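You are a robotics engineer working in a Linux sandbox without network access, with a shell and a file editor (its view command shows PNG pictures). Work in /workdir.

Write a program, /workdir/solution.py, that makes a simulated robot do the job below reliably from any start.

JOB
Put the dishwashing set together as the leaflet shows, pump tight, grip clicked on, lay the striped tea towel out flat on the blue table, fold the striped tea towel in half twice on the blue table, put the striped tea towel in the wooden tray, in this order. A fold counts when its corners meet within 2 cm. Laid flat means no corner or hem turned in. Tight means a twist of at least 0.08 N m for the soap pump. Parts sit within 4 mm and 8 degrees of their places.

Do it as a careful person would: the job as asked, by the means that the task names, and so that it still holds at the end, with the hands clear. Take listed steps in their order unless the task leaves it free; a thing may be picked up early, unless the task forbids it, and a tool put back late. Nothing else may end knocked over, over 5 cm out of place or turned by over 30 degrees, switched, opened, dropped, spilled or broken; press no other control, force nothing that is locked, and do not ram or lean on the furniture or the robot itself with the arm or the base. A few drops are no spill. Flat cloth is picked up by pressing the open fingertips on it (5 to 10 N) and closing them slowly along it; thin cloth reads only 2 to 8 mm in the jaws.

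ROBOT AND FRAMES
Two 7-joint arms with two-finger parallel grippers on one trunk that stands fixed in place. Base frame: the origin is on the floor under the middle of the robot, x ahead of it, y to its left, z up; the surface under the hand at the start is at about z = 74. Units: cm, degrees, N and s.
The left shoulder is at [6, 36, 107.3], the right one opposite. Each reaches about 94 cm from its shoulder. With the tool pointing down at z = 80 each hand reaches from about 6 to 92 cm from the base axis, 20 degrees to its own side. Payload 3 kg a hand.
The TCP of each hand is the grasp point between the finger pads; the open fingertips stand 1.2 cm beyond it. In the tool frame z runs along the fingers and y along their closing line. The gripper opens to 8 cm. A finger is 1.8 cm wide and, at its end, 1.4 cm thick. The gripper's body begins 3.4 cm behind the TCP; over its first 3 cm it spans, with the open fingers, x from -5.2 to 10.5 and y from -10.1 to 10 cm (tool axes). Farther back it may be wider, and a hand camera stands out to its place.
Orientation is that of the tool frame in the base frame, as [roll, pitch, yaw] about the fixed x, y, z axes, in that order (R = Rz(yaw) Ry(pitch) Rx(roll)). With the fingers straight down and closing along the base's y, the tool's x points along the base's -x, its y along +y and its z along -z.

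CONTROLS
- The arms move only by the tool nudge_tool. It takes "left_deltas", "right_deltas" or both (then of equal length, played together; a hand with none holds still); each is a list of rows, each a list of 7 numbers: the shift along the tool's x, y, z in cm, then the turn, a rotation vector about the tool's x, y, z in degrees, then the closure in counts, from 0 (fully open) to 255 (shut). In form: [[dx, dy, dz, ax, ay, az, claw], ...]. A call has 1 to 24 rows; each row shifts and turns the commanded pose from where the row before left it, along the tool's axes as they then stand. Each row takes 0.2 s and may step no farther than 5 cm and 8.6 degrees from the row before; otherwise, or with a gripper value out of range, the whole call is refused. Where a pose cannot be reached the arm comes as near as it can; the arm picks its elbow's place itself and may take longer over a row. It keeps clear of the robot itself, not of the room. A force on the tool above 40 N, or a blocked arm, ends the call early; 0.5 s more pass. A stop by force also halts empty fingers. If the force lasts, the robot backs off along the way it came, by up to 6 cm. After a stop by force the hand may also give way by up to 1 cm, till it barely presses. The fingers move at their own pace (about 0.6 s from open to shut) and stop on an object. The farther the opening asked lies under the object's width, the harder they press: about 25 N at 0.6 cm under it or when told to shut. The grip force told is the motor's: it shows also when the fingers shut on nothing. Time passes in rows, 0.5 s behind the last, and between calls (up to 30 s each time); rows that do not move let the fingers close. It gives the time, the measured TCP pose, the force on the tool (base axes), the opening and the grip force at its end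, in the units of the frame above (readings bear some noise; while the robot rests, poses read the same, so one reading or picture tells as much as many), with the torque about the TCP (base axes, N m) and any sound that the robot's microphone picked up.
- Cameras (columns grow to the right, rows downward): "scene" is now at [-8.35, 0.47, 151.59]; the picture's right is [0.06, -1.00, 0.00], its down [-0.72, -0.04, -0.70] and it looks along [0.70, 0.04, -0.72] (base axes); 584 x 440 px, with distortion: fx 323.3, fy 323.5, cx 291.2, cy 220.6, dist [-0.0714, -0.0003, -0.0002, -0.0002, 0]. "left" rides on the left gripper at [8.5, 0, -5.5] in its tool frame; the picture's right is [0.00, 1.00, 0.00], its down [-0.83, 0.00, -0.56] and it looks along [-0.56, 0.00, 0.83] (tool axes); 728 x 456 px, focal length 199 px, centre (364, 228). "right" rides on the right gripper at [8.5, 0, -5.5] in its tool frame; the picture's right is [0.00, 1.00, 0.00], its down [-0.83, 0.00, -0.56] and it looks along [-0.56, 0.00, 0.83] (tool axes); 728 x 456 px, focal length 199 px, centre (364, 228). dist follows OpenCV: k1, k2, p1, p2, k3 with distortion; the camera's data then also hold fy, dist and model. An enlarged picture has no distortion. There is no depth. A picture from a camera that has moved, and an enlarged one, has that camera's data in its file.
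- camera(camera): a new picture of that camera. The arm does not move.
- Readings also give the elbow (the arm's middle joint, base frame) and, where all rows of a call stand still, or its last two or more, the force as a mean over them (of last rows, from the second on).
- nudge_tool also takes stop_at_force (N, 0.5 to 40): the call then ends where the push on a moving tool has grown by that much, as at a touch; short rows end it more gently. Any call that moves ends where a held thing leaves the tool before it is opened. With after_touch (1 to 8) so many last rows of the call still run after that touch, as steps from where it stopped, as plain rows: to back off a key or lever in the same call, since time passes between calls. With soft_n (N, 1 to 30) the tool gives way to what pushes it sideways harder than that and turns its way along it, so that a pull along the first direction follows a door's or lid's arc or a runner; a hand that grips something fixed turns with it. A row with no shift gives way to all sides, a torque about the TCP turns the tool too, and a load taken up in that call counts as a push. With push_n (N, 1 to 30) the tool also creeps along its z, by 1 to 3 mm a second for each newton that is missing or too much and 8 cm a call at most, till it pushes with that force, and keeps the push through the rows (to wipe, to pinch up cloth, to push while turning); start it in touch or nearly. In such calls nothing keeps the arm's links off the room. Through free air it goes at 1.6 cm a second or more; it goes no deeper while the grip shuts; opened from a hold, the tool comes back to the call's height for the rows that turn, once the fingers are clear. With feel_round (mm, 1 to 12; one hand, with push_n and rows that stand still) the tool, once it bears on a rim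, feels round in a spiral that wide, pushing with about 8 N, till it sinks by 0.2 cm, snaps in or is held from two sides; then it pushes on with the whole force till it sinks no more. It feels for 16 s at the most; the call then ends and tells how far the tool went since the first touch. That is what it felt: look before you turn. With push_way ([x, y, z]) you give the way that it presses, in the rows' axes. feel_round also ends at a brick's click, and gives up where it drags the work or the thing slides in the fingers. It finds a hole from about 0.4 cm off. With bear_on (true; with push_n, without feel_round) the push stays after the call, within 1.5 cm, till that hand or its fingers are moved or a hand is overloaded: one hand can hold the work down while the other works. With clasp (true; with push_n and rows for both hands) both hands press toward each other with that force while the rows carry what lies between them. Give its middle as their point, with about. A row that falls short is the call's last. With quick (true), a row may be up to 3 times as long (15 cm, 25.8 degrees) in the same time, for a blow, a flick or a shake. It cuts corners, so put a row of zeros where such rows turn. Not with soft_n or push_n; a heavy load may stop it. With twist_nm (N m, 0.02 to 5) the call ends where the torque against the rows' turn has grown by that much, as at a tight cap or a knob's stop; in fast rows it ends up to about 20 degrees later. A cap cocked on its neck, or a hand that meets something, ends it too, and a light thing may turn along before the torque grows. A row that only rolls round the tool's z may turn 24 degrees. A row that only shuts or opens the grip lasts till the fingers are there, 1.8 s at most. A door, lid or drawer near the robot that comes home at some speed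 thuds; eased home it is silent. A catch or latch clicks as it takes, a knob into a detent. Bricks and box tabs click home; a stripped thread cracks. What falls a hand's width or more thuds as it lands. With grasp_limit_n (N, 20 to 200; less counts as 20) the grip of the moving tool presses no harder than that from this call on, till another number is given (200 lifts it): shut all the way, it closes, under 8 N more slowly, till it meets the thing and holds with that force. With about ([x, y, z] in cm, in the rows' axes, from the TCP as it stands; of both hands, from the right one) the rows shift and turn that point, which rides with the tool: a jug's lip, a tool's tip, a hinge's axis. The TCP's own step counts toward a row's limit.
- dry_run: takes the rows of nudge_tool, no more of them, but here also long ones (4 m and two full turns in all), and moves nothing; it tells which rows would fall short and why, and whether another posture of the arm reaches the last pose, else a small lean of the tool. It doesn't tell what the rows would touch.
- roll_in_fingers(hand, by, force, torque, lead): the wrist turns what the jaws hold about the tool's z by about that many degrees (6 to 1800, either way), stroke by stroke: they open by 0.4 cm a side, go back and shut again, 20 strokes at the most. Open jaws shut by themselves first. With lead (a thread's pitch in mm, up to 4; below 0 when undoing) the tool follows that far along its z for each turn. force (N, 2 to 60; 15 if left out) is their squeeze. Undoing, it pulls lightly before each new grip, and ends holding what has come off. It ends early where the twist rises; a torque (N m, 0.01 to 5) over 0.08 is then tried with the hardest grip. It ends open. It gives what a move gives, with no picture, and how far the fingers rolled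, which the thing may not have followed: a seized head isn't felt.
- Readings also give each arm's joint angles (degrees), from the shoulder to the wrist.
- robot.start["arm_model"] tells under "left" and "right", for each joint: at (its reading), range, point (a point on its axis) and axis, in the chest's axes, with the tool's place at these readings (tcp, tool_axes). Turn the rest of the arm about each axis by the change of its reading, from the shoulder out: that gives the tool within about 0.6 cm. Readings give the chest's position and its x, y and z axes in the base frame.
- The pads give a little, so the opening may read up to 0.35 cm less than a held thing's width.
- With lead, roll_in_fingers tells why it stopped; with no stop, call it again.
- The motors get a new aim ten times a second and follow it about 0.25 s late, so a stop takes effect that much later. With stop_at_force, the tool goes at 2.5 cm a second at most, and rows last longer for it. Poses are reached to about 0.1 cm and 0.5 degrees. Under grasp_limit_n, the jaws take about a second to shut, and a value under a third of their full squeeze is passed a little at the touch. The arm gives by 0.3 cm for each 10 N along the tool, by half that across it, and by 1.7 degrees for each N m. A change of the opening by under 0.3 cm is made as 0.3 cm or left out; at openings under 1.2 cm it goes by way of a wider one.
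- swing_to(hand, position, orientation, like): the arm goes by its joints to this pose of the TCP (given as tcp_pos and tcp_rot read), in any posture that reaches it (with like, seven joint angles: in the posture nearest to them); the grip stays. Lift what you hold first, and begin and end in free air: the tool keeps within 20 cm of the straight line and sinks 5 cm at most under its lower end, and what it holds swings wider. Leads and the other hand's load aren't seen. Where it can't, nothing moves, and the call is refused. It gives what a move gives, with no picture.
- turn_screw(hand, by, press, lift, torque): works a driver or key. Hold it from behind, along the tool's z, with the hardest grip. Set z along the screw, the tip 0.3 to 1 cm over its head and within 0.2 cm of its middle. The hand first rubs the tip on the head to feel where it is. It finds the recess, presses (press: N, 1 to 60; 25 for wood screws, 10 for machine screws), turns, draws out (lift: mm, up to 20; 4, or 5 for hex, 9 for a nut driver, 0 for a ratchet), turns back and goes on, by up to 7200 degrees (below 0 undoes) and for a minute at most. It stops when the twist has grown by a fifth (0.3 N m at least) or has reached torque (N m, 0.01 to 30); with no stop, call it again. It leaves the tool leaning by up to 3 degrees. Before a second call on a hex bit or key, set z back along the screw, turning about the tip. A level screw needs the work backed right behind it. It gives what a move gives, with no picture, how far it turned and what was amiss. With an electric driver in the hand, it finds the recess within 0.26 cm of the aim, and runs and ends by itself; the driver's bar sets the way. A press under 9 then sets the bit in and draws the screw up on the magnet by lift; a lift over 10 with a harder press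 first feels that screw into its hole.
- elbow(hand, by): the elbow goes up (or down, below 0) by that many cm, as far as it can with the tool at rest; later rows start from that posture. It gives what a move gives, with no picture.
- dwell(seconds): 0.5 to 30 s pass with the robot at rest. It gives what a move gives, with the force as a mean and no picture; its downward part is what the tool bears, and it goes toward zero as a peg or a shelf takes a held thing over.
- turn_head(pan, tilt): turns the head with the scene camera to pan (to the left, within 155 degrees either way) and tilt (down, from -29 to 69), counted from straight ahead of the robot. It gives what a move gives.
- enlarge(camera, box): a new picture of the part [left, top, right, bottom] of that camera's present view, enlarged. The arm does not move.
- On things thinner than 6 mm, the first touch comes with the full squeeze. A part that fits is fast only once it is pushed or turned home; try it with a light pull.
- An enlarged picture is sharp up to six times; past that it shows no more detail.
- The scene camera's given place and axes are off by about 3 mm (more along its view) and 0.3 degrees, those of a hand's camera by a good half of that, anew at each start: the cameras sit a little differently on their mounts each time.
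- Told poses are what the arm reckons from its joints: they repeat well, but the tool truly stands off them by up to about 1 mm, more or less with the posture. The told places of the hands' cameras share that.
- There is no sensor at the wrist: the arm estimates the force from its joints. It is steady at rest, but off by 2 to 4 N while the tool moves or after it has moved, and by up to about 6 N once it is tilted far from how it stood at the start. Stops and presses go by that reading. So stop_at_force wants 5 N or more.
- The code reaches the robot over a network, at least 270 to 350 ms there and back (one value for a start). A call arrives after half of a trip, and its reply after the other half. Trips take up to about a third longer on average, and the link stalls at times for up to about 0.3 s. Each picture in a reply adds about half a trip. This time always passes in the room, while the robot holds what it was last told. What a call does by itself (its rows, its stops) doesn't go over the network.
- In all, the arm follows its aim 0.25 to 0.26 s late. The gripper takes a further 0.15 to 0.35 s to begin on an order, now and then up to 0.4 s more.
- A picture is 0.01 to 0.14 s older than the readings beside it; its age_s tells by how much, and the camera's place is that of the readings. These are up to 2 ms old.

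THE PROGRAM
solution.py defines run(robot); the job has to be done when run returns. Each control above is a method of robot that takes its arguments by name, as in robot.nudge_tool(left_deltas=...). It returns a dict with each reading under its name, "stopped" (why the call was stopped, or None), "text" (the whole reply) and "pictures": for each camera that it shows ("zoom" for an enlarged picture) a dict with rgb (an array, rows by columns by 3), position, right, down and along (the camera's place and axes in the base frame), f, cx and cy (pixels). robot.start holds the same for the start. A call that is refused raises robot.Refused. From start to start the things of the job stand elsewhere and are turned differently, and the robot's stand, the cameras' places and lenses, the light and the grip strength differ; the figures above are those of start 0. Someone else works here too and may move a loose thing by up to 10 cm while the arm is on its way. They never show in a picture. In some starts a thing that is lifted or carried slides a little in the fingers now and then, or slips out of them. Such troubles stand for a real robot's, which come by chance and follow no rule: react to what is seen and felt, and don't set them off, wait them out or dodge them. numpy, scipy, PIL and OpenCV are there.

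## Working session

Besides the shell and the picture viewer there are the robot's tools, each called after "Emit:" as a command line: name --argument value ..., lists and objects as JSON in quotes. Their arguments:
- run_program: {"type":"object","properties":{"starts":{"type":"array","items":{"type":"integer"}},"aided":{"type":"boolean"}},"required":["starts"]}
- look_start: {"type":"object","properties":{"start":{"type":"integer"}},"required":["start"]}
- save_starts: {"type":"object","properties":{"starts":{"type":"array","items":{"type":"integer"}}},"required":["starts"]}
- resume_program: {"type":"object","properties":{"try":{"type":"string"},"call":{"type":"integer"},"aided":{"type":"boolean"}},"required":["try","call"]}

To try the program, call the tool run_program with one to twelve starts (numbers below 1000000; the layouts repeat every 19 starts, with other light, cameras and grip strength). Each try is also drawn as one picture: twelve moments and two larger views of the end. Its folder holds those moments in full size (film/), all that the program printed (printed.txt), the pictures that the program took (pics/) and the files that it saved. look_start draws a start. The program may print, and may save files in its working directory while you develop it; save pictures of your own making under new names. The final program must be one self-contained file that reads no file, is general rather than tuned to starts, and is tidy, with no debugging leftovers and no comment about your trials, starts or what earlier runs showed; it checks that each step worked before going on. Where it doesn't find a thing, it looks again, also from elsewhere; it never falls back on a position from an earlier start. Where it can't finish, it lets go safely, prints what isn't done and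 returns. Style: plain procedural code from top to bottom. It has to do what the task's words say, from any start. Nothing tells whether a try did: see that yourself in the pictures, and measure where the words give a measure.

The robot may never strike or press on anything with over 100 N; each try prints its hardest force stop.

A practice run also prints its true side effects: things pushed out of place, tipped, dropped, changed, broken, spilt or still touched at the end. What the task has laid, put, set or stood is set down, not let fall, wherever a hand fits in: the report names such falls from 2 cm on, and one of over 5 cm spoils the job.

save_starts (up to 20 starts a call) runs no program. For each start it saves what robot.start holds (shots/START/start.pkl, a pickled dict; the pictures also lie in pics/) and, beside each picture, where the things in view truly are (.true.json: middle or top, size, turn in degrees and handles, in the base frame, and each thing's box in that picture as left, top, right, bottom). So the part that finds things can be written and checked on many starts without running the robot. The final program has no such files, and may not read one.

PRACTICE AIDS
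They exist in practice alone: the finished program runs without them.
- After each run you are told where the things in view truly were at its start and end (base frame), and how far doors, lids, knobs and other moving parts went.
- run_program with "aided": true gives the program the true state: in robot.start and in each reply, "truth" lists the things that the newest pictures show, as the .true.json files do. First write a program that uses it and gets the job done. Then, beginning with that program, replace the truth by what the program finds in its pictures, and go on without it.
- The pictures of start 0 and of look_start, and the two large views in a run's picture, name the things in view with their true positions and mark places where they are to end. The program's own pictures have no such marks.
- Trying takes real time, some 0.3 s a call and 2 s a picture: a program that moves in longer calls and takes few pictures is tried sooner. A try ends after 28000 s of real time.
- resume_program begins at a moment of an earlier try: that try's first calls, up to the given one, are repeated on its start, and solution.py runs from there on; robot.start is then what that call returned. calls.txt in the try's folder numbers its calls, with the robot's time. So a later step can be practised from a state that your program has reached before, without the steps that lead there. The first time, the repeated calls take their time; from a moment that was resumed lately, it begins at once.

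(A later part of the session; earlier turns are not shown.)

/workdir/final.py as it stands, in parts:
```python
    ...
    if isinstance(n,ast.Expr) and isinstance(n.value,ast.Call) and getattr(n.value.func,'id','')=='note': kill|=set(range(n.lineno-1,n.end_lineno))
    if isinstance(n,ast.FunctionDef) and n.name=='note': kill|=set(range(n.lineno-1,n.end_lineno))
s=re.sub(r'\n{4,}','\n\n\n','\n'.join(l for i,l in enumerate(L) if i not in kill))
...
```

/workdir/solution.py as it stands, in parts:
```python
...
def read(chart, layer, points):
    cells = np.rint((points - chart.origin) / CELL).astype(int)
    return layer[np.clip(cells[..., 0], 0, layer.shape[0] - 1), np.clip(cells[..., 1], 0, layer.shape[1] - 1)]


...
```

```bash
cd /workdir && python - <<'E'
s=open('final.py').read()
s=s.replace("    if isinstance(n,ast.FunctionDef) and n.name=='note'","    if isinstance(n,ast.For) and all(isinstance(b,ast.Expr) and isinstance(b.value,ast.Call) and getattr(b.value.func,'id','')=='note' for b in n.body): kill|=set(range(n.lineno-1,n.end_lineno))\n    if isinstance(n,ast.FunctionDef) and n.name=='note'")
open('final.py','w').write(s)
E
python final.py; grep -n "note\b\|fmt(\|truth" solution.py | head; sed -n '/finding things in pictures/,/^def on_table/p' solution.py; sed -n '/^# -* the job/,$p' solution.py
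```

```text
unused local likely_places scored
unused local survey back
unused local plan_carry merit
undefined set()
2225 lines; longest 139
duplicates []
# ---------------------------------------------------------------- finding things in pictures

def floor_grid(xs, ys, step):
    return np.stack(np.meshgrid(np.arange(*xs, step), np.arange(*ys, step), [TABLE], indexing="ij"), -1)[:, :, 0]


def as_view(picture, blockers=(), table_blueness=None):
    """A picture with its shades, counted from the table's. In a wide view the table is the bluest large patch."""
    view = {key: np.array(picture[key], float) for key in ("position", "right", "down", "along", "f", "cx", "cy")}
    tones = shades(picture["rgb"])
    flat = tones[::3, ::3].reshape(-1, 3)
    flat = flat[(flat[:, 2] - flat[:, 1] < 0.55) & (flat[:, 0] >= min(4.0, np.median(flat[:, 0])))]
    blueness = flat[:, 2] - flat[:, 1]
    if table_blueness is None:
        table_blueness = np.percentile(blueness, 97) - 0.02
    misfit = np.abs(blueness - table_blueness)
    table = np.median(flat[misfit < max(0.04, np.percentile(misfit, 1))], axis=0)
    view.update(rgb=picture["rgb"], shades=tones - table, table_blueness=table[2] - table[1],
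                blockers=list(blockers), likeness={})
    return view


def likeness(view, name):
    """For each pixel, from 0 to 1: how much it has the thing's colour rather than the table's."""
    if name not in view["likeness"]:
        own, table = (np.exp(-0.5 * (((view["shades"] - mean) / spread) ** 2).sum(-1))
                      for mean, spread in (COLOURS[name], COLOURS["table"]))
        view["likeness"][name] = (own / (own + table + 0.03)).astype(np.float32)
    return view["likeness"][name]


def silhouette(view, bodies):
    mask = np.zeros(view["rgb"].shape[:2], np.uint8)
    for shape, frame in bodies:
        for body in shape["solids"]:
            pixels = project(view, apply(frame, body["rings"].reshape(-1, 3)))
            cv2.fillConvexPoly(mask, cv2.convexHull(np.clip(pixels, -2e4, 2e4).astype(np.int32)), 1)
    return mask > 0


def coloured_points(name, count):
    """Points on the thing that have its colour: all but the pump's tube, which hangs below its frame."""
    points = MODELS[name]["points"]
    return RANDOM.choice(points[points[:, 2] > -0.1], count)


def colour_share(views, name, frame, others):
    """How far the thing's colour fills its outline and ends there, from 0 to 1."""
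    points = apply(frame, coloured_points(name, 300))
    points += 0.12 * (points.mean(0) - points)
    within, around = [], []
    for view in views:
        chances, hiding = likeness(view, name), others + view["blockers"]
        within.append(sample(chances, project(view, points)[None])[0][unhidden(view, points, hiding)])
        scale = view["f"] / np.linalg.norm(points.mean(0) - view["position"])
        away = cv2.distanceTransform(1 - silhouette(view, [(MODELS[name], frame)]).astype(np.uint8), cv2.DIST_L2, 3) / scale
        around.append(chances[(away > 0.3) & (away < 1.0) & ~silhouette(view, hiding)])
    within, around = np.concatenate(within), np.concatenate(around)
    return within.sum() / max(len(within), 100) * (1 - 0.8 * around.sum() / max(len(around), 1))


def tube_share(views, frame, others):
    """How much of the lying pump's tube shows as a pale line that differs from both its sides, from 0 to 1."""
    points = apply(frame, np.outer(np.linspace(-6.5, -0.5, 20), [0, 0, 1]))
    collar = dict(MODELS["pump"], solids=MODELS["pump"]["solids"][1:])
    across = 0.7 * unit(np.cross(frame[:3, 2], [0, 0, 1]))
    shown = []
    for view in views:
        line, one, other = sample(view["shades"], project(view, points + np.array([0 * across, across, -across])[:, None]))
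        contrast = np.minimum(*(np.linalg.norm((line - side) * [1, 2, 2], axis=1) for side in (one, other)))
        pale = (contrast > 0.06) & (line[:, 0] > -0.6) & (np.abs(line[:, 1:] - [0.13, -0.15]) < 0.15).all(1)
        shown += list(pale[unhidden(view, points, [(collar, frame), *others, *view["blockers"]])])
    return min(1.5 * (sum(shown) + 2) / (len(shown) + 3), 1)


def on_table(name, rotation):
# ---------------------------------------------------------------- the job

STEPS = {"set": "put the dishwashing set together", "flat": "lay the towel out flat", "fold": "fold the towel twice",
         "tray": "put the towel in the tray"}


def run(robot):
    state.update(robot=robot, reading=robot.start)
    done, deadline = set(), time.time() + TIME_LIMIT
    try:
        survey()
        assemble()
        done.add("set")
        do_towel(done, deadline)
    except Setback as setback:
        print("Stopped:", setback)
    try:
        let_go_of_towel()
        if state["hold"] and "set" not in done:
            free_hand()
        for hand in PARKED:
            stand_back(hand)
    except Setback as setback:
        print("The hands could not be parked:", setback)
    for step, words in STEPS.items():
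        if step not in done:
            print("Not done:", words)
```

```bash
cd /workdir; wc -l solution.py; grep -n "TIME_LIMIT" solution.py; python -c "import ast;ast.parse(open('solution.py').read());print('ok')"; grep -n "note(" solution.py | head; tail -60 solution.py
```

```text
2224 solution.py
1977:TIME_LIMIT, LAST_ATTEMPT, SETBACKS_IN_A_ROW = 7500, 1200, 8
2206:    done, deadline = set(), time.time() + TIME_LIMIT
ok
        try:
            let_go_of_towel()
            if unsure or tried >= 2:
                see_tray()
            chart = see_towel("right", -11, 1.4) if tried == 3 else see_towel(height=0.2 + 0.4 * tried)
            seen_open = seen_open + 1 if share_open(chart) > 0.85 else 0
            slack = 0.7 * (time.time() > deadline - LAST_ATTEMPT)
            if tried >= 2 and lies_folded(chart, WIDTH / 2, np.add(IN_TRAY if tried == 3 else TWICE_FOLDED, slack)):
                done.add("fold")
                if over_tray(rim_points(chart), 1.5).all():
                    done.add("tray")
                    return
                tried = 3
                put_in_tray(chart)
            elif tried >= 1 and lies_folded(chart, WIDTH, ONCE_FOLDED):
                tried = 2
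                fold_along(chart)
            elif lies_flat(chart):
                done.add("flat")
                tried = 1
                fold_across(ideal_corners(chart)[0], 12 * (setbacks % 4))
            else:
                if tried:
                    print("The fold is not even: laying the towel out again")
                done -= {"flat", "fold"}
                folded, tried = tried in (1, 2) and share_open(chart) < 0.6 / tried, 0
                open_out(chart, seen_open % 4 > 0, folded)
            setbacks, unsure = 0, False
        except Setback as setback:
            print("Setback:", setback)
            setbacks, unsure = setbacks + 1, True


# ---------------------------------------------------------------- the job

STEPS = {"set": "put the dishwashing set together", "flat": "lay the towel out flat", "fold": "fold the towel twice",
         "tray": "put the towel in the tray"}


def run(robot):
    state.update(robot=robot, reading=robot.start)
    done, deadline = set(), time.time() + TIME_LIMIT
    try:
        survey()
        assemble()
        done.add("set")
        do_towel(done, deadline)
    except Setback as setback:
        print("Stopped:", setback)
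    try:
        let_go_of_towel()
        if state["hold"] and "set" not in done:
            free_hand()
        for hand in PARKED:
            stand_back(hand)
    except Setback as setback:
        print("The hands could not be parked:", setback)
    for step, words in STEPS.items():
        if step not in done:
            print("Not done:", words)
```

```bash
cd /workdir; grep -n "time\.\(time\|monotonic\|perf\)" src_069/*.py dev/towel.py dev/b2.py dev/aid.py src/*.py | head -20; tail -5 runs/069_start17/printed.txt; ls runs | grep 069 | head -3; grep -n "back" src/f_look.py | head; grep -n "merit" src/g_take.py
```

```text
src_069/k_fold.py:191:    while time.monotonic() < deadline + 300 * tried and setbacks < SETBACKS:
src_069/k_fold.py:197:            play = 3.0 if tried == 3 else 1.8 if time.monotonic() > deadline - LAST_ATTEMPT else 1.0
src_069/l_run.py:9:    done, deadline = set(), time.monotonic() + TIME_LIMIT
dev/b2.py:2:T0=time.time(); CAP=[58*60]
dev/b2.py:15:        say('REAL %.0f min'%((time.time()-T0)/60),pairs(),[(t.get('centre'),t.get('yaw')) for t in tr('wooden tray')])
dev/b2.py:31:    if time.time()-T0>CAP[0]: raise TimeoutError
dev/b2.py:80:            done=set(); do_towel(done,time.time()+1e5); say('DONE',sorted(done),tow())
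dev/b2.py:83:    say('END REAL %.0f min'%((time.time()-T0)/60))
src/k_fold.py:197:    while time.time() < deadline + 300 * tried and setbacks < SETBACKS_IN_A_ROW:
src/k_fold.py:204:            slack = 0.7 * (time.time() > deadline - LAST_ATTEMPT)
src/l_run.py:9:    done, deadline = set(), time.time() + TIME_LIMIT
069_start11
069_start12
069_start14
74:    (front, back), (right, left) = world["table"]
75:    area = np.clip(area[0], front + 1, back), np.clip(area[1], right, left - 1)
103:    raise Setback(f"the {name} was not found")
140:    world["table"] = (front, back), (right, left) = table_area(scene)
145:        raise Setback("the tray was not found")
157:        raise Setback("the organizer could not be measured")
57:    """The tool poses that leave room round the hand, best first, each (merit, pose). The fingers may meet the touched things."""
95:    for merit, takes, puts in sorted(options, key=lambda option: -option[0]):
98:            note("plan", hold.part, merit, take, put)
```

```bash
cd /workdir; sed -n 138,160p src/f_look.py | grep -n "back"; sed -i '140s/(front, back), (right, left)/(front, _), (right, left)/' src/f_look.py; sed -i '95s/for merit, takes/for _, takes/; 98s/hold.part, merit, /hold.part, /' src/g_take.py; sed -i 's/TIME_LIMIT, LAST_ATTEMPT, SETBACKS_IN_A_ROW = 7500/TIME_LIMIT, LAST_ATTEMPT, SETBACKS_IN_A_ROW = 7600/' src/k_fold.py; python final.py; grep -n "^TIME_LIMIT" solution.py; cp solution.py solution_070.py; cp -r src src_070
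```

```text
3:    world["table"] = (front, back), (right, left) = table_area(scene)
8:        raise Setback("the tray was not found")
20:        raise Setback("the organizer could not be measured")
unused local likely_places scored
undefined set()
2225 lines; longest 139
duplicates []
1977:TIME_LIMIT, LAST_ATTEMPT, SETBACKS_IN_A_ROW = 7600, 1200, 8
```

Emit:
run_program --starts '[100,101,102,103,104,105,106,107,108,109,110,111]'

```text
start 100: the program ran to its end; ended at 1223 s after 613 calls; force stops 0; side effects: none; picture: runs/070_start100/film.png
truly, at the start (base frame, cm): stoneware organizer middle [61.5, 32.1, 75.5], turned -76.0 degrees; drain insert middle [60.1, 5.3, 76.3], turned 55.0 degrees; scouring pad middle [52.7, 47.8, 76.5], turned -7.0 degrees; scouring pad middle [36.2, 34.3, 76.5], turned 120.0 degrees; amber soap bottle middle [47.6, 30.0, 79.1], turned -81.0 degrees; brush cup middle [45.3, 54.6, 75.4], turned -76.0 degrees; dish soap cake middle [49.4, 11.0, 74.6], turned 120.0 degrees; pot brush head middle [39.0, 2.0, 76.3], turned 55.0 degrees; soap pump middle [46.2, 39.8, 81.5], turned -89.0 degrees; pot brush grip middle [50.8, 20.6, 75.8], turned -172.0 degrees; striped tea towel middle [56.4, -10.0, 76.6], its own corners [[58.9, -8.7, 74.4], [70.2, -6.3, 75.8], [55.7, -4.3, 76.8], [48.8, -19.1, 74.1]], 17% lying open; blue table top [59.9, 0.0, 74.0], turned -90.0 degrees; tray top [50.0, -37.0, 74.5], turned -90.0 degrees; pump stand middle [47.1, 39.8, 78.2], turned -89.0 degrees; wooden tray middle [50.0, -37.0, 75.1], turned -90.0 degrees; leaflet middle [80.2, 28.7, 87.3], turned -90.0 degrees
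truly, at the end (base frame, cm): stoneware organizer middle [63.4, 44.6, 75.5], turned -96.0 degrees; drain insert middle [62.7, 38.2, 77.3], turned 84.0 degrees; scouring pad middle [61.0, 38.3, 77.9], turned 84.0 degrees; scouring pad middle [64.4, 38.1, 77.9], turned 84.0 degrees; amber soap bottle middle [64.3, 52.3, 80.1], turned -66.0 degrees; brush cup middle [63.5, 45.9, 76.4], turned 177.0 degrees; dish soap cake middle [63.5, 45.8, 76.0], turned 144.0 degrees; pot brush head middle [36.4, 0.8, 76.3], turned 55.0 degrees; soap pump middle [63.4, 52.2, 82.4], turned -85.0 degrees; pot brush grip middle [56.4, 12.9, 75.8], turned 127.0 degrees; striped tea towel middle [56.4, -10.0, 76.6], its own corners [[58.9, -8.7, 74.4], [70.2, -6.3, 75.8], [55.7, -4.3, 76.8], [48.8, -19.1, 74.1]], 17% lying open; blue table top [59.9, 0.0, 74.0], turned -90.0 degrees; tray top [50.0, -37.0, 74.5], turned -90.0 degrees; pump stand middle [47.1, 39.8, 78.2], turned -89.0 degrees
Setback: the cake slipped in the fingers
Setback: the hand has no room to take the cake to its place
Setback: the hand has no room to take the cake to its place
Setback: the hand has no room to take the cake to its place
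Setback: the hand has no room to take the cake to its place
Setback: the hand has no room to take the cake to its place
Setback: the brush grip slipped in the fingers
Setback: the hand has no room to take the cake to its place
Stopped: the cake could not be put in its place
Not done: put the dishwashing set together
Not done: lay the towel out flat
Not done: fold the towel twice
Not done: put the towel in the tray

start 101: the program ran to its end; ended at 2137 s after 881 calls; force stops 1, the hardest at 45 N; side effects: none; picture: runs/070_start101/film.png
truly, at the start (base frame, cm): stoneware organizer middle [66.1, 18.9, 75.5], turned -83.0 degrees; drain insert middle [67.0, 0.8, 76.3], turned 6.0 degrees; scouring pad middle [50.7, 45.1, 76.5], turned -153.0 degrees; scouring pad middle [52.0, 23.6, 76.5], turned -15.0 degrees; amber soap bottle middle [55.4, 15.4, 79.1], turned 164.0 degrees; brush cup middle [53.4, 0.1, 75.4], turned -63.0 degrees; dish soap cake middle [43.6, -2.4, 74.6], turned 164.0 degrees; pot brush head middle [37.8, 8.9, 76.3], turned -75.0 degrees; soap pump middle [46.5, 12.5, 76.2], turned -78.0 degrees; pot brush grip middle [44.5, -8.7, 75.8], turned 94.0 degrees; striped tea towel middle [57.5, -15.8, 76.5], its own corners [[61.5, -18.0, 74.4], [73.4, -11.3, 74.1], [57.6, -10.1, 77.0], [44.0, -23.7, 75.7]], 21% lying open; blue table top [64.9, -5.0, 74.0], turned -90.0 degrees; tray top [55.0, -42.0, 74.5], turned -90.0 degrees; pump stand middle [52.5, 34.0, 78.2], turned -90.0 degrees; wooden tray middle [55.0, -42.0, 75.1], turned -90.0 degrees; leaflet middle [83.9, 24.7, 87.3], turned -88.0 degrees
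truly, at the end (base frame, cm): stoneware organizer middle [66.0, 40.1, 75.5], turned -83.0 degrees; drain insert middle [66.7, 33.8, 77.3], turned -83.0 degrees; scouring pad middle [65.0, 33.5, 77.9], turned -82.0 degrees; scouring pad middle [68.4, 33.8, 77.9], turned -84.0 degrees; amber soap bottle middle [65.0, 47.6, 80.1], turned -5.0 degrees; brush cup middle [65.7, 41.3, 76.4], turned -108.0 degrees; dish soap cake middle [65.7, 41.4, 76.0], turned 133.0 degrees; pot brush head middle [65.9, 41.3, 78.9], turned -108.0 degrees; soap pump middle [64.2, 47.3, 82.4], turned -68.0 degrees; pot brush grip middle [65.9, 41.3, 82.1], turned 151.0 degrees; striped tea towel middle [55.7, -42.4, 75.2], its own corners [[65.5, -34.0, 75.2], [65.5, -33.8, 74.6], [66.3, -34.5, 74.6], [65.9, -36.3, 75.9]], 25% lying open; blue table top [64.9, -5.0, 74.0], turned -90.0 degrees; tray top [55.0, -42.0, 74.5], turned -90.0 degrees
Setback: the towel slipped or was held fast: stopped in row 11 (right hand): the held thing left the tool; the commanded pose is now the measured one
Setback: the towel slipped or was held fast: stopped in row 3 (right hand): the held thing left the tool; the commanded pose is now the measured one
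The fold is not even: laying the towel out again
Setback: the towel slipped or was held fast: stopped in row 5 (left hand): the held thing left the tool; the commanded pose is now the measured one
Setback: the towel slipped or was held fast: stopped in row 3 (right hand): the held thing left the tool; the commanded pose is now the measured one
The fold is not even: laying the towel out again
Setback: the towel slipped or was held fast: stopped in row 3 (left hand): the held thing left the tool; the commanded pose is now the measured one
Setback: the towel slipped or was held fast: stopped in row 9 (left hand): the force on the tool passed its limit at 45 N (the readings are from after the stop) (hand on the other arm); the commanded pose is now the measured one

start 102: the program ran to its end; ended at 2993 s after 1242 calls; force stops 0; side effects: none; picture: runs/070_start102/film.png
truly, at the start (base frame, cm): stoneware organizer middle [62.0, 34.5, 75.5], turned -99.0 degrees; drain insert middle [37.5, 25.8, 76.3], turned -167.0 degrees; scouring pad middle [56.5, 55.7, 76.5], turned -74.0 degrees; scouring pad middle [58.3, 15.9, 76.5], turned 32.0 degrees; amber soap bottle middle [49.7, 24.2, 79.1], turned -96.0 degrees; brush cup middle [38.1, 50.3, 75.4], turned -94.0 degrees; dish soap cake middle [36.8, 14.7, 74.6], turned 103.0 degrees; pot brush head middle [36.1, 4.8, 76.3], turned 165.0 degrees; soap pump middle [43.8, 11.3, 76.2], turned -129.0 degrees; pot brush grip middle [61.1, 8.5, 75.8], turned 93.0 degrees; striped tea towel middle [50.8, -6.6, 76.8], its own corners [[52.8, -5.5, 74.9], [63.9, -2.9, 75.5], [50.9, -1.2, 78.5], [42.2, -15.3, 74.8]], 16% lying open; blue table top [59.9, 5.0, 74.0], turned -90.0 degrees;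 tray top [50.0, -32.0, 74.5], turned -90.0 degrees; pump stand middle [47.5, 44.0, 78.2], turned -90.0 degrees; wooden tray middle [50.0, -32.0, 75.1], turned -90.0 degrees; leaflet middle [79.7, 34.6, 87.3], turned -91.0 degrees
truly, at the end (base frame, cm): stoneware organizer middle [63.4, 49.2, 75.5], turned -99.0 degrees; drain insert middle [62.4, 42.9, 77.3], turned 80.0 degrees; scouring pad middle [60.6, 43.1, 77.9], turned -99.0 degrees; scouring pad middle [64.0, 42.6, 77.9], turned 80.0 degrees; amber soap bottle middle [64.6, 56.7, 80.1], turned 67.0 degrees; brush cup middle [63.7, 50.5, 76.4], turned 145.0 degrees; dish soap cake middle [63.7, 50.7, 76.0], turned 131.0 degrees; pot brush head middle [63.7, 50.7, 78.9], turned 116.0 degrees; soap pump middle [63.7, 56.6, 82.4], turned -82.0 degrees; pot brush grip middle [63.7, 50.7, 82.1], turned 118.0 degrees; striped tea towel middle [50.2, -32.2, 74.9], its own corners [[60.4, -24.9, 75.3], [61.2, -24.5, 74.6], [60.6, -24.1, 75.0], [60.3, -24.0, 75.1]], 26% lying open; blue table top [59.9, 5.0, 74.0], turned -90.0 degrees; tray top [50.0, -32.0, 74.5], turned -90.0 degrees; pump stand middle [47.5, 44.0, 78.2], turned -90.0 degrees
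Setback: the towel slipped or was held fast: stopped in row 6 (left hand): the held thing left the tool; the commanded pose is now the measured one
The fold is not even: laying the towel out again
Setback: the towel slipped or was held fast: stopped in row 3 (left hand): the held thing left the tool; the commanded pose is now the measured one
The fold is not even: laying the towel out again
Setback: the fingers got no good hold of the towel
Setback: the towel slipped or was held fast: stopped in row 3 (left hand): the held thing left the tool; the commanded pose is now the measured one
The fold is not even: laying the towel out again

start 103: the program ran to its end; ended at 2227 s after 917 calls; force stops 1, the hardest at 40 N; side effects: none; picture: runs/070_start103/film.png
truly, at the start (base frame, cm): stoneware organizer middle [52.4, 30.2, 75.5], turned -92.0 degrees; drain insert middle [39.2, 17.0, 76.3], turned 87.0 degrees; scouring pad middle [34.3, 46.5, 76.5], turned -8.0 degrees; scouring pad middle [28.9, 1.3, 76.5], turned -70.0 degrees; amber soap bottle middle [36.1, 28.3, 79.1], turned -70.0 degrees; brush cup middle [47.8, 53.2, 75.4], turned -74.0 degrees; dish soap cake middle [62.0, 7.2, 74.6], turned -95.0 degrees; pot brush head middle [29.3, 22.8, 76.3], turned 177.0 degrees; soap pump middle [43.6, 8.3, 76.2], turned 119.0 degrees; pot brush grip middle [42.0, 1.3, 75.8], turned 135.0 degrees; striped tea towel middle [50.1, -10.1, 76.6], its own corners [[52.2, -12.4, 74.1], [63.7, -11.3, 75.1], [51.7, -4.0, 78.7], [38.2, -18.0, 74.1]], 19% lying open; blue table top [54.9, 0.0, 74.0], turned -90.0 degrees; tray top [45.0, -37.0, 74.5], turned -90.0 degrees; leaflet middle [72.5, 35.5, 87.3], turned -85.0 degrees; pump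 stand middle [42.5, 39.0, 78.2], turned -90.0 degrees; wooden tray middle [45.0, -37.0, 75.1], turned -90.0 degrees
truly, at the end (base frame, cm): stoneware organizer middle [52.9, 44.9, 75.5], turned -82.0 degrees; drain insert middle [53.8, 38.6, 77.3], turned 99.0 degrees; scouring pad middle [52.1, 38.3, 77.9], turned -81.0 degrees; scouring pad middle [55.6, 38.8, 77.9], turned 99.0 degrees; amber soap bottle middle [51.9, 52.6, 80.1], turned -32.0 degrees; brush cup middle [52.9, 46.2, 76.4], turned -126.0 degrees; dish soap cake middle [53.0, 46.3, 76.0], turned -58.0 degrees; pot brush head middle [53.0, 46.3, 78.9], turned 95.0 degrees; soap pump middle [51.0, 52.2, 82.4], turned -70.0 degrees; pot brush grip middle [53.0, 46.3, 82.1], turned -166.0 degrees; striped tea towel middle [46.8, -37.1, 75.0], its own corners [[56.1, -28.1, 75.4], [56.1, -28.1, 75.2], [56.9, -28.5, 74.6], [55.9, -28.8, 75.4]], 26% lying open; blue table top [54.9, 0.0, 74.0], turned -90.0 degrees; tray top [45.1, -37.2, 74.5], turned -90.0 degrees; pump stand middle [42.5, 39.0, 78.2], turned -90.0 degrees
The fold is not even: laying the towel out again
Setback: the fingers got no good hold of the towel
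The fold is not even: laying the towel out again
Setback: the towel slipped or was held fast: stopped in row 3 (left hand): the held thing left the tool; the commanded pose is now the measured one

start 104: the program ran to its end; ended at 2632 s after 1085 calls; force stops 0; side effects: none; picture: runs/070_start104/film.png
truly, at the start (base frame, cm): stoneware organizer middle [73.2, 5.4, 75.5], turned 90.0 degrees; drain insert middle [55.5, -3.5, 76.3], turned 98.0 degrees; scouring pad middle [46.8, -0.1, 76.5], turned 52.0 degrees; scouring pad middle [49.2, 26.5, 76.5], turned 113.0 degrees; amber soap bottle middle [61.2, 27.1, 79.1], turned -173.0 degrees; brush cup middle [47.5, -10.1, 75.4], turned 0.0 degrees; dish soap cake middle [64.5, -8.8, 74.6], turned 12.0 degrees; pot brush head middle [46.7, -26.1, 76.3], turned 62.0 degrees; soap pump middle [61.6, 11.7, 76.2], turned 125.0 degrees; pot brush grip middle [57.9, -13.9, 75.8], turned 149.0 degrees; striped tea towel middle [61.1, -33.9, 76.4], its own corners [[64.0, -33.2, 75.1], [76.3, -34.0, 75.5], [61.8, -26.8, 76.9], [48.6, -40.7, 74.1]], 20% lying open; blue table top [69.9, -25.0, 74.0], turned -90.0 degrees; tray top [60.0, -62.0, 74.5], turned -90.0 degrees; pump stand middle [57.1, 14.0, 78.2], turned -103.0 degrees; wooden tray middle [60.0, -62.0, 75.1], turned -90.0 degrees
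truly, at the end (base frame, cm): stoneware organizer middle [46.8, 19.1, 75.5], turned 90.0 degrees; drain insert middle [46.7, 25.4, 77.3], turned 90.0 degrees; scouring pad middle [48.5, 25.5, 77.9], turned 89.0 degrees; scouring pad middle [45.1, 25.6, 77.9], turned -90.0 degrees; amber soap bottle middle [46.9, 11.4, 80.1], turned -6.0 degrees; brush cup middle [46.9, 17.8, 76.4], turned 39.0 degrees; dish soap cake middle [47.0, 17.8, 76.0], turned 43.0 degrees; pot brush head middle [47.0, 17.8, 78.9], turned 82.0 degrees; soap pump middle [47.7, 11.6, 82.4], turned 101.0 degrees; pot brush grip middle [47.0, 17.8, 82.1], turned -61.0 degrees; striped tea towel middle [59.8, -62.7, 75.2], its own corners [[69.3, -54.2, 75.1], [69.9, -54.2, 75.0], [71.1, -54.9, 74.6], [69.5, -55.8, 75.2]], 26% lying open; blue table top [69.9, -25.0, 74.0], turned -90.0 degrees; tray top [60.0, -62.2, 74.5], turned -90.0 degrees; knurled thumb nut middle [51.0, 69.0, 74.8], turned -90.0 degrees
Setback: the left hand was stopped on its way: stopped in row 3 (left hand): the held thing left the tool; the commanded pose is now the measured one
Setback: the left hand cannot get at the towel
The fold is not even: laying the towel out again
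Setback: the towel slipped or was held fast: stopped in row 4 (right hand): the held thing left the tool; the commanded pose is now the measured one
Setback: the towel slipped or was held fast: None
The fold is not even: laying the towel out again
The fold is not even: laying the towel out again

start 105: the program ran to its end; ended at 3009 s after 1262 calls; force stops 0; side effects: none; picture: runs/070_start105/film.png
truly, at the start (base frame, cm): stoneware organizer middle [65.8, 24.6, 75.5], turned -77.0 degrees; drain insert middle [53.7, 24.6, 76.3], turned -87.0 degrees; scouring pad middle [40.5, 53.4, 76.5], turned 92.0 degrees; scouring pad middle [40.5, 29.7, 76.5], turned -40.0 degrees; amber soap bottle middle [40.2, 38.1, 79.1], turned 140.0 degrees; brush cup middle [50.8, 9.9, 75.4], turned 22.0 degrees; dish soap cake middle [67.8, 8.2, 74.6], turned 56.0 degrees; pot brush head middle [42.8, 13.8, 76.3], turned -138.0 degrees; soap pump middle [57.6, 47.7, 76.2], turned 100.0 degrees; pot brush grip middle [41.4, 6.7, 75.8], turned 68.0 degrees; striped tea towel middle [59.6, -10.9, 76.6], its own corners [[61.8, -11.2, 75.4], [73.0, -6.7, 75.2], [60.3, -4.8, 78.3], [48.2, -20.4, 74.1]], 19% lying open; blue table top [64.9, 0.0, 74.0], turned -90.0 degrees; tray top [55.0, -37.0, 74.5], turned -90.0 degrees; pump stand middle [53.4, 43.2, 78.2], turned -115.0 degrees; leaflet middle [84.6, 27.5, 87.3], turned -89.0 degrees; wooden tray middle [55.0, -37.0, 75.1], turned -90.0 degrees
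truly, at the end (base frame, cm): stoneware organizer middle [65.1, 44.6, 75.5], turned -86.0 degrees; drain insert middle [65.4, 38.3, 77.3], turned -86.0 degrees; scouring pad middle [63.8, 38.1, 77.9], turned 94.0 degrees; scouring pad middle [67.0, 38.3, 77.9], turned 94.0 degrees; amber soap bottle middle [64.7, 52.3, 80.1], turned 164.0 degrees; brush cup middle [65.0, 46.0, 76.4], turned -24.0 degrees; dish soap cake middle [65.0, 45.8, 76.0], turned 58.0 degrees; pot brush head middle [65.0, 46.0, 78.9], turned 176.0 degrees; soap pump middle [63.8, 52.1, 82.4], turned -76.0 degrees; pot brush grip middle [65.0, 46.0, 82.1], turned 102.0 degrees; striped tea towel middle [45.7, -17.1, 75.6], its own corners [[54.1, -10.9, 74.2], [54.6, -23.8, 75.4], [54.0, -6.6, 74.4], [37.1, -2.7, 74.1]], 34% lying open; blue table top [64.9, 0.0, 74.0], turned -90.0 degrees; tray top [55.0, -37.0, 74.5], turned -90.0 degrees
Setback: the hand did not get to the organizer
Setback: the towel slipped or was held fast: stopped in row 3 (right hand): the held thing left the tool; the commanded pose is now the measured one
The fold is not even: laying the towel out again
Setback: the towel slipped or was held fast: stopped in row 2 (left hand): the held thing left the tool; the commanded pose is now the measured one
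Setback: the towel was not seen
Setback: the fingers did not get both layers of the towel
The fold is not even: laying the towel out again
Setback: the towel slipped or was held fast: None
Not done: lay the towel out flat
Not done: fold the towel twice
Not done: put the towel in the tray

start 106: the program ran to its end; ended at 1815 s after 758 calls; force stops 0; side effects: none; picture: runs/070_start106/film.png
truly, at the start (base frame, cm): stoneware organizer middle [64.4, 38.2, 75.5], turned -106.0 degrees; drain insert middle [55.8, 4.0, 76.3], turned 68.0 degrees; scouring pad middle [41.5, 18.6, 76.5], turned 11.0 degrees; scouring pad middle [43.9, 47.5, 76.5], turned -65.0 degrees; amber soap bottle middle [46.1, 12.4, 79.1], turned -93.0 degrees; brush cup middle [50.2, 28.2, 75.4], turned -11.0 degrees; dish soap cake middle [67.0, 8.7, 74.6], turned 136.0 degrees; pot brush head middle [58.1, 14.9, 76.3], turned 172.0 degrees; soap pump middle [41.3, 25.9, 76.2], turned -136.0 degrees; pot brush grip middle [42.1, 4.2, 75.8], turned -153.0 degrees; striped tea towel middle [64.6, -13.6, 76.4], its own corners [[68.2, -16.5, 74.4], [79.1, -12.0, 74.1], [62.9, -7.4, 76.9], [49.4, -21.9, 74.1]], 20% lying open; blue table top [64.9, 0.0, 74.0], turned -90.0 degrees; tray top [55.0, -37.0, 74.5], turned -90.0 degrees; pump stand middle [52.5, 39.0, 78.2], turned -90.0 degrees; leaflet middle [83.7, 29.4, 87.3], turned -90.0 degrees; wooden tray middle [55.0, -37.0, 75.1], turned -90.0 degrees
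truly, at the end (base frame, cm): stoneware organizer middle [64.0, 44.7, 75.5], turned -86.0 degrees; drain insert middle [64.4, 38.4, 77.3], turned 94.0 degrees; scouring pad middle [62.5, 38.0, 77.9], turned 93.0 degrees; scouring pad middle [66.1, 38.2, 77.9], turned -86.0 degrees; amber soap bottle middle [63.6, 52.2, 80.1], turned -22.0 degrees; brush cup middle [63.8, 45.9, 76.4], turned -77.0 degrees; dish soap cake middle [63.9, 45.9, 76.0], turned 140.0 degrees; pot brush head middle [63.8, 46.0, 78.9], turned 115.0 degrees; soap pump middle [62.7, 52.0, 82.4], turned -76.0 degrees; pot brush grip middle [63.8, 46.0, 82.1], turned -109.0 degrees; striped tea towel middle [54.6, -34.7, 75.0], its own corners [[62.4, -26.0, 77.6], [63.9, -25.7, 77.4], [64.7, -26.0, 76.9], [60.9, -28.6, 78.0]], 26% lying open; blue table top [64.9, 0.0, 74.0], turned -90.0 degrees; tray top [55.0, -37.0, 74.5], turned -90.0 degrees
Setback: the towel slipped or was held fast: stopped in row 3 (left hand): the held thing left the tool; the commanded pose is now the measured one
The fold is not even: laying the towel out again
Setback: the right hand cannot get at the towel

start 107: the program ran to its end; ended at 3273 s after 1413 calls; force stops 2, the hardest at 40 N; side effects: none; picture: runs/070_start107/film.png
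truly, at the start (base frame, cm): stoneware organizer middle [61.8, 16.5, 75.5], turned -86.0 degrees; drain insert middle [49.4, 4.1, 76.3], turned 112.0 degrees; scouring pad middle [36.9, 23.6, 76.5], turned 180.0 degrees; scouring pad middle [46.5, 34.2, 76.5], turned 15.0 degrees; amber soap bottle middle [36.7, 36.8, 79.1], turned -87.0 degrees; brush cup middle [38.5, 10.1, 75.4], turned 123.0 degrees; dish soap cake middle [51.0, -6.7, 74.6], turned 5.0 degrees; pot brush head middle [43.2, -5.6, 76.3], turned -116.0 degrees; soap pump middle [53.3, 32.8, 76.2], turned 96.0 degrees; pot brush grip middle [58.4, -4.3, 75.8], turned 50.0 degrees; striped tea towel middle [51.1, -22.5, 76.5], its own corners [[53.2, -21.4, 75.0], [64.2, -19.7, 76.9], [46.2, -19.4, 77.3], [41.8, -35.2, 74.5]], 19% lying open; blue table top [59.9, -15.0, 74.0], turned -90.0 degrees; tray top [50.0, -52.0, 74.5], turned -90.0 degrees; pump stand middle [47.7, 24.6, 78.2], turned -86.0 degrees; wooden tray middle [50.0, -52.0, 75.1], turned -90.0 degrees; leaflet middle [78.6, 3.2, 87.3], turned -90.0 degrees
truly, at the end (base frame, cm): stoneware organizer middle [65.3, 29.3, 75.5], turned -126.0 degrees; drain insert middle [61.6, 24.2, 77.3], turned 53.0 degrees; scouring pad middle [60.0, 25.1, 77.9], turned -126.0 degrees; scouring pad middle [62.8, 23.1, 77.9], turned 53.0 degrees; amber soap bottle middle [70.0, 35.5, 80.1], turned 16.0 degrees; brush cup middle [66.2, 30.2, 76.4], turned -144.0 degrees; dish soap cake middle [66.1, 30.3, 76.0], turned 79.0 degrees; pot brush head middle [66.1, 30.2, 78.9], turned -13.0 degrees; soap pump middle [69.1, 35.7, 82.4], turned -105.0 degrees; pot brush grip middle [66.1, 30.2, 82.1], turned 54.0 degrees; striped tea towel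 middle [47.3, -30.3, 75.6], its own corners [[49.4, -7.5, 74.5], [50.7, -27.8, 74.2], [44.7, -44.8, 75.9], [45.8, -35.6, 74.8]], 34% lying open; blue table top [59.9, -15.0, 74.0], turned -90.0 degrees; tray top [50.0, -52.0, 74.5], turned -90.0 degrees; wooden tray middle [50.0, -52.0, 75.1], turned -90.0 degrees; post cap middle [53.0, 67.0, 75.1], turned -90.0 degrees
Setback: the pump did not go into its place
Setback: the pump did not go into its place
Setback: the pump did not go into its place
Setback: the pump did not go into its place
Setback: the pump did not go into its place
The fold is not even: laying the towel out again
The fold is not even: laying the towel out again
Setback: the towel slipped or was held fast: stopped in row 3 (right hand): the held thing left the tool; the commanded pose is now the measured one
Setback: the left hand cannot get at the towel
Setback: the left hand cannot get at the towel
Setback: the left hand cannot get at the towel
Setback: the right hand fell short
The fold is not even: laying the towel out again
Setback: the towel slipped or was held fast: stopped in row 1 (right hand): the force on the tool passed its limit at 40 N (the readings are from after the stop); the commanded pose is now the measured one
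The fold is not even: laying the towel out again
Not done: lay the towel out flat
Not done: fold the towel twice
Not done: put the towel in the tray

start 108: the program ran to its end; ended at 3268 s after 1384 calls; force stops 0; side effects: none; picture: runs/070_start108/film.png
truly, at the start (base frame, cm): stoneware organizer middle [74.0, 48.7, 75.5], turned -99.0 degrees; drain insert middle [65.2, 30.1, 76.3], turned -109.0 degrees; scouring pad middle [58.6, 51.9, 76.5], turned 146.0 degrees; scouring pad middle [51.7, 45.8, 76.5], turned 94.0 degrees; amber soap bottle middle [73.9, 24.8, 79.1], turned -162.0 degrees; brush cup middle [53.1, 24.4, 75.4], turned -54.0 degrees; dish soap cake middle [77.2, 12.8, 74.6], turned 103.0 degrees; pot brush head middle [49.7, 15.7, 76.3], turned 177.0 degrees; soap pump middle [62.1, 15.0, 76.2], turned -138.0 degrees; pot brush grip middle [70.6, 8.3, 75.8], turned -51.0 degrees; striped tea towel middle [70.5, -8.0, 76.5], its own corners [[72.2, -9.8, 75.5], [84.9, -4.2, 75.4], [71.2, -1.4, 78.4], [53.9, -14.4, 74.1]], 20% lying open; blue table top [74.9, 5.0, 74.0], turned -90.0 degrees; tray top [65.0, -32.0, 74.5], turned -90.0 degrees; wooden tray middle [65.0, -32.0, 75.1], turned -90.0 degrees; pump stand middle [62.5, 44.0, 78.2], turned -90.0 degrees
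truly, at the end (base frame, cm): stoneware organizer middle [73.9, 48.7, 75.5], turned -99.0 degrees; drain insert middle [72.9, 42.4, 77.3], turned -99.0 degrees; scouring pad middle [71.2, 42.7, 77.9], turned 81.0 degrees; scouring pad middle [74.6, 42.1, 77.9], turned 80.0 degrees; amber soap bottle middle [75.3, 56.1, 80.1], turned -7.0 degrees; brush cup middle [74.3, 50.0, 76.4], turned -134.0 degrees; dish soap cake middle [74.4, 50.1, 76.0], turned 84.0 degrees; pot brush head middle [74.4, 50.2, 78.9], turned 108.0 degrees; soap pump middle [74.4, 56.0, 82.4], turned -82.0 degrees; pot brush grip middle [74.4, 50.2, 82.1], turned -30.0 degrees; striped tea towel middle [63.1, -8.9, 75.2], its own corners [[56.2, 3.3, 74.9], [71.4, 13.2, 74.1], [61.6, -8.5, 74.2], [60.1, -14.6, 75.0]], 43% lying open; blue table top [74.9, 5.0, 74.0], turned -90.0 degrees; tray top [65.0, -32.0, 74.5], turned -90.0 degrees
The fold is not even: laying the towel out again
Setback: the right hand cannot get at the towel
The fold is not even: laying the towel out again
Setback: the towel slipped or was held fast: stopped in row 3 (right hand): the held thing left the tool; the commanded pose is now the measured one
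The fold is not even: laying the towel out again
Setback: the towel slipped or was held fast: None
The fold is not even: laying the towel out again
Not done: lay the towel out flat
Not done: fold the towel twice
Not done: put the towel in the tray

start 109: the program ran to its end; ended at 1378 s after 578 calls; force stops 6, the hardest at 40 N; side effects: none; picture: runs/070_start109/film.png
truly, at the start (base frame, cm): stoneware organizer middle [56.1, 29.3, 75.5], turned -90.0 degrees; drain insert middle [45.8, 24.2, 76.3], turned -170.0 degrees; scouring pad middle [36.7, 44.7, 76.5], turned -20.0 degrees; scouring pad middle [28.7, 37.6, 76.5], turned 82.0 degrees; amber soap bottle middle [42.7, 34.2, 79.1], turned -108.0 degrees; brush cup middle [32.9, 21.5, 75.4], turned -67.0 degrees; dish soap cake middle [53.9, 11.6, 74.6], turned -135.0 degrees; pot brush head middle [35.9, 5.1, 76.3], turned 169.0 degrees; soap pump middle [50.8, 52.6, 76.5], turned 174.0 degrees; pot brush grip middle [35.8, 38.2, 75.8], turned -178.0 degrees; striped tea towel middle [48.9, -5.9, 76.4], its own corners [[52.1, -7.8, 74.1], [61.3, -0.6, 76.2], [48.1, -2.8, 80.3], [37.9, -16.8, 74.1]], 18% lying open; blue table top [54.9, 5.0, 74.0], turned -90.0 degrees; tray top [45.0, -32.0, 74.5], turned -90.0 degrees; pump stand middle [51.1, 47.4, 78.2], turned -61.0 degrees; leaflet middle [72.8, 25.4, 87.3], turned -93.0 degrees; wooden tray middle [45.0, -32.0, 75.1], turned -90.0 degrees
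truly, at the end (base frame, cm): stoneware organizer middle [47.8, 58.1, 75.5], turned 180.0 degrees; drain insert middle [41.3, 58.2, 77.3], turned 179.0 degrees; scouring pad middle [41.4, 59.7, 77.9], turned 180.0 degrees; scouring pad middle [41.4, 56.5, 77.9], turned -180.0 degrees; amber soap bottle middle [55.4, 58.1, 80.1], turned -28.0 degrees; brush cup middle [49.1, 58.2, 76.4], turned 81.0 degrees; dish soap cake middle [49.0, 58.2, 76.0], turned -25.0 degrees; pot brush head middle [49.1, 58.2, 78.9], turned -141.0 degrees; soap pump middle [55.3, 59.0, 82.4], turned -171.0 degrees; pot brush grip middle [49.1, 58.2, 82.1], turned 71.0 degrees; striped tea towel middle [45.5, -31.2, 74.9], its own corners [[55.0, -21.6, 74.9], [54.8, -21.6, 74.7], [55.5, -22.6, 74.6], [55.1, -23.3, 75.1]], 26% lying open; blue table top [54.9, 5.0, 74.0], turned -90.0 degrees; tray top [45.0, -32.0, 74.5], turned -90.0 degrees; pump stand middle [51.1, 47.4, 78.2], turned -61.0 degrees

start 110: the program ran to its end; ended at 322 s after 151 calls; force stops 1, the hardest at 40 N; side effects: none; picture: runs/070_start110/film.png
truly, at the start (base frame, cm): stoneware organizer middle [67.5, 33.5, 75.5], turned -96.0 degrees; drain insert middle [43.7, 37.1, 76.3], turned 177.0 degrees; scouring pad middle [42.6, 43.6, 76.5], turned 3.0 degrees; scouring pad middle [47.6, 6.7, 76.5], turned -93.0 degrees; amber soap bottle middle [69.5, 3.9, 79.1], turned -62.0 degrees; brush cup middle [48.1, 19.1, 75.4], turned -27.0 degrees; dish soap cake middle [64.9, 11.9, 74.6], turned 83.0 degrees; pot brush head middle [40.5, 11.7, 76.3], turned -6.0 degrees; soap pump middle [56.8, 46.8, 76.2], turned 25.0 degrees; pot brush grip middle [49.9, 29.9, 75.8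], turned 3.0 degrees; striped tea towel middle [55.6, -11.1, 76.5], its own corners [[59.8, -13.2, 74.1], [66.1, -4.3, 74.7], [54.6, -3.0, 75.3], [48.7, -18.8, 74.2]], 20% lying open; blue table top [64.9, 0.0, 74.0], turned -90.0 degrees; tray top [55.0, -37.0, 74.5], turned -90.0 degrees; pump stand middle [54.3, 41.0, 78.2], turned -69.0 degrees; leaflet middle [84.7, 28.0, 87.3], turned -90.0 degrees; wooden tray middle [55.0, -37.0, 75.1], turned -90.0 degrees
truly, at the end (base frame, cm): stoneware organizer middle [68.8, 32.8, 75.5], turned -107.0 degrees; drain insert middle [43.7, 37.1, 76.3], turned 177.0 degrees; scouring pad middle [42.6, 43.6, 76.5], turned 3.0 degrees; scouring pad middle [47.6, 6.7, 76.5], turned -93.0 degrees; amber soap bottle middle [69.5, 3.9, 79.1], turned -62.0 degrees; brush cup middle [48.1, 19.1, 75.4], turned -27.0 degrees; dish soap cake middle [41.6, -1.9, 74.6], turned 84.0 degrees; pot brush head middle [40.5, 11.7, 76.3], turned -6.0 degrees; soap pump middle [63.7, 14.0, 76.2], turned 0.0 degrees; pot brush grip middle [57.5, 6.2, 75.8], turned 3.0 degrees; striped tea towel middle [55.6, -11.1, 76.5], its own corners [[59.8, -13.2, 74.1], [66.1, -4.3, 74.7], [54.6, -3.0, 75.3], [48.7, -18.8, 74.2]], 20% lying open; blue table top [64.9, 0.0, 74.0], turned -90.0 degrees; tray top [55.0, -37.0, 74.5], turned -90.0 degrees
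Setback: the hand did not get to the organizer
Setback: the organizer is not where it was
Setback: the hand did not get to the organizer
Setback: the hand did not get to the organizer
Setback: the hand did not get to the organizer
Setback: the hand did not get to the organizer
Setback: the hand did not get to the organizer
Setback: the hand did not get to the organizer
Stopped: the organizer could not be put in its place
Not done: put the dishwashing set together
Not done: lay the towel out flat
Not done: fold the towel twice
Not done: put the towel in the tray

start 111: the program ran to its end; ended at 2974 s after 1221 calls; force stops 0; side effects: none; picture: runs/070_start111/film.png
truly, at the start (base frame, cm): stoneware organizer middle [65.5, 3.6, 75.5], turned -91.0 degrees; drain insert middle [67.3, 22.7, 76.3], turned -5.0 degrees; scouring pad middle [41.1, 22.0, 76.5], turned 108.0 degrees; scouring pad middle [54.8, 11.4, 76.5], turned -118.0 degrees; amber soap bottle middle [59.4, 41.9, 79.1], turned 127.0 degrees; brush cup middle [45.3, 3.4, 75.4], turned 150.0 degrees; dish soap cake middle [55.6, -6.4, 74.6], turned -48.0 degrees; pot brush head middle [40.5, 13.0, 76.3], turned 46.0 degrees; soap pump middle [61.1, 26.5, 76.2], turned -103.0 degrees; pot brush grip middle [53.0, 2.5, 75.8], turned -159.0 degrees; striped tea towel middle [64.1, -17.9, 76.6], its own corners [[65.4, -19.9, 75.4], [77.1, -18.3, 74.1], [65.5, -12.3, 79.4], [56.7, -25.1, 75.2]], 18% lying open; blue table top [64.9, -10.0, 74.0], turned -90.0 degrees; tray top [55.0, -47.0, 74.5], turned -90.0 degrees; leaflet middle [82.9, 18.1, 87.3], turned -90.0 degrees; pump stand middle [52.5, 29.0, 78.2], turned -90.0 degrees; wooden tray middle [55.0, -47.0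, 75.1], turned -90.0 degrees
truly, at the end (base frame, cm): stoneware organizer middle [53.1, 42.0, 75.5], turned 179.0 degrees; drain insert middle [46.7, 42.2, 77.3], turned -1.0 degrees; scouring pad middle [46.8, 43.7, 77.9], turned -1.0 degrees; scouring pad middle [46.8, 40.2, 77.9], turned -180.0 degrees; amber soap bottle middle [60.9, 41.9, 80.1], turned -93.0 degrees; brush cup middle [54.3, 42.0, 76.4], turned 162.0 degrees; dish soap cake middle [54.5, 41.9, 76.0], turned 84.0 degrees; pot brush head middle [54.4, 42.0, 78.9], turned 85.0 degrees; soap pump middle [60.5, 42.8, 82.4], turned -159.0 degrees; pot brush grip middle [54.4, 42.0, 82.1], turned -109.0 degrees; striped tea towel middle [38.8, -8.3, 73.3], its own corners [[54.6, -2.8, 74.1], [39.9, 11.1, 75.6], [53.4, -21.3, 74.4], [33.9, -28.9, 62.8]], 47% lying open; blue table top [64.9, -10.0, 74.0], turned -90.0 degrees; tray top [55.0, -47.0, 74.5], turned -90.0 degrees
Setback: the hand did not get to the pump
Setback: the left hand fell short
The fold is not even: laying the towel out again
Setback: the towel slipped or was held fast: stopped in row 4 (right hand): the held thing left the tool; the commanded pose is now the measured one
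The fold is not even: laying the towel out again
Setback: the left hand fell short
The fold is not even: laying the towel out again
The fold is not even: laying the towel out again
Setback: the towel slipped or was held fast: None
Not done: lay the towel out flat
Not done: fold the towel twice
Not done: put the towel in the tray
```

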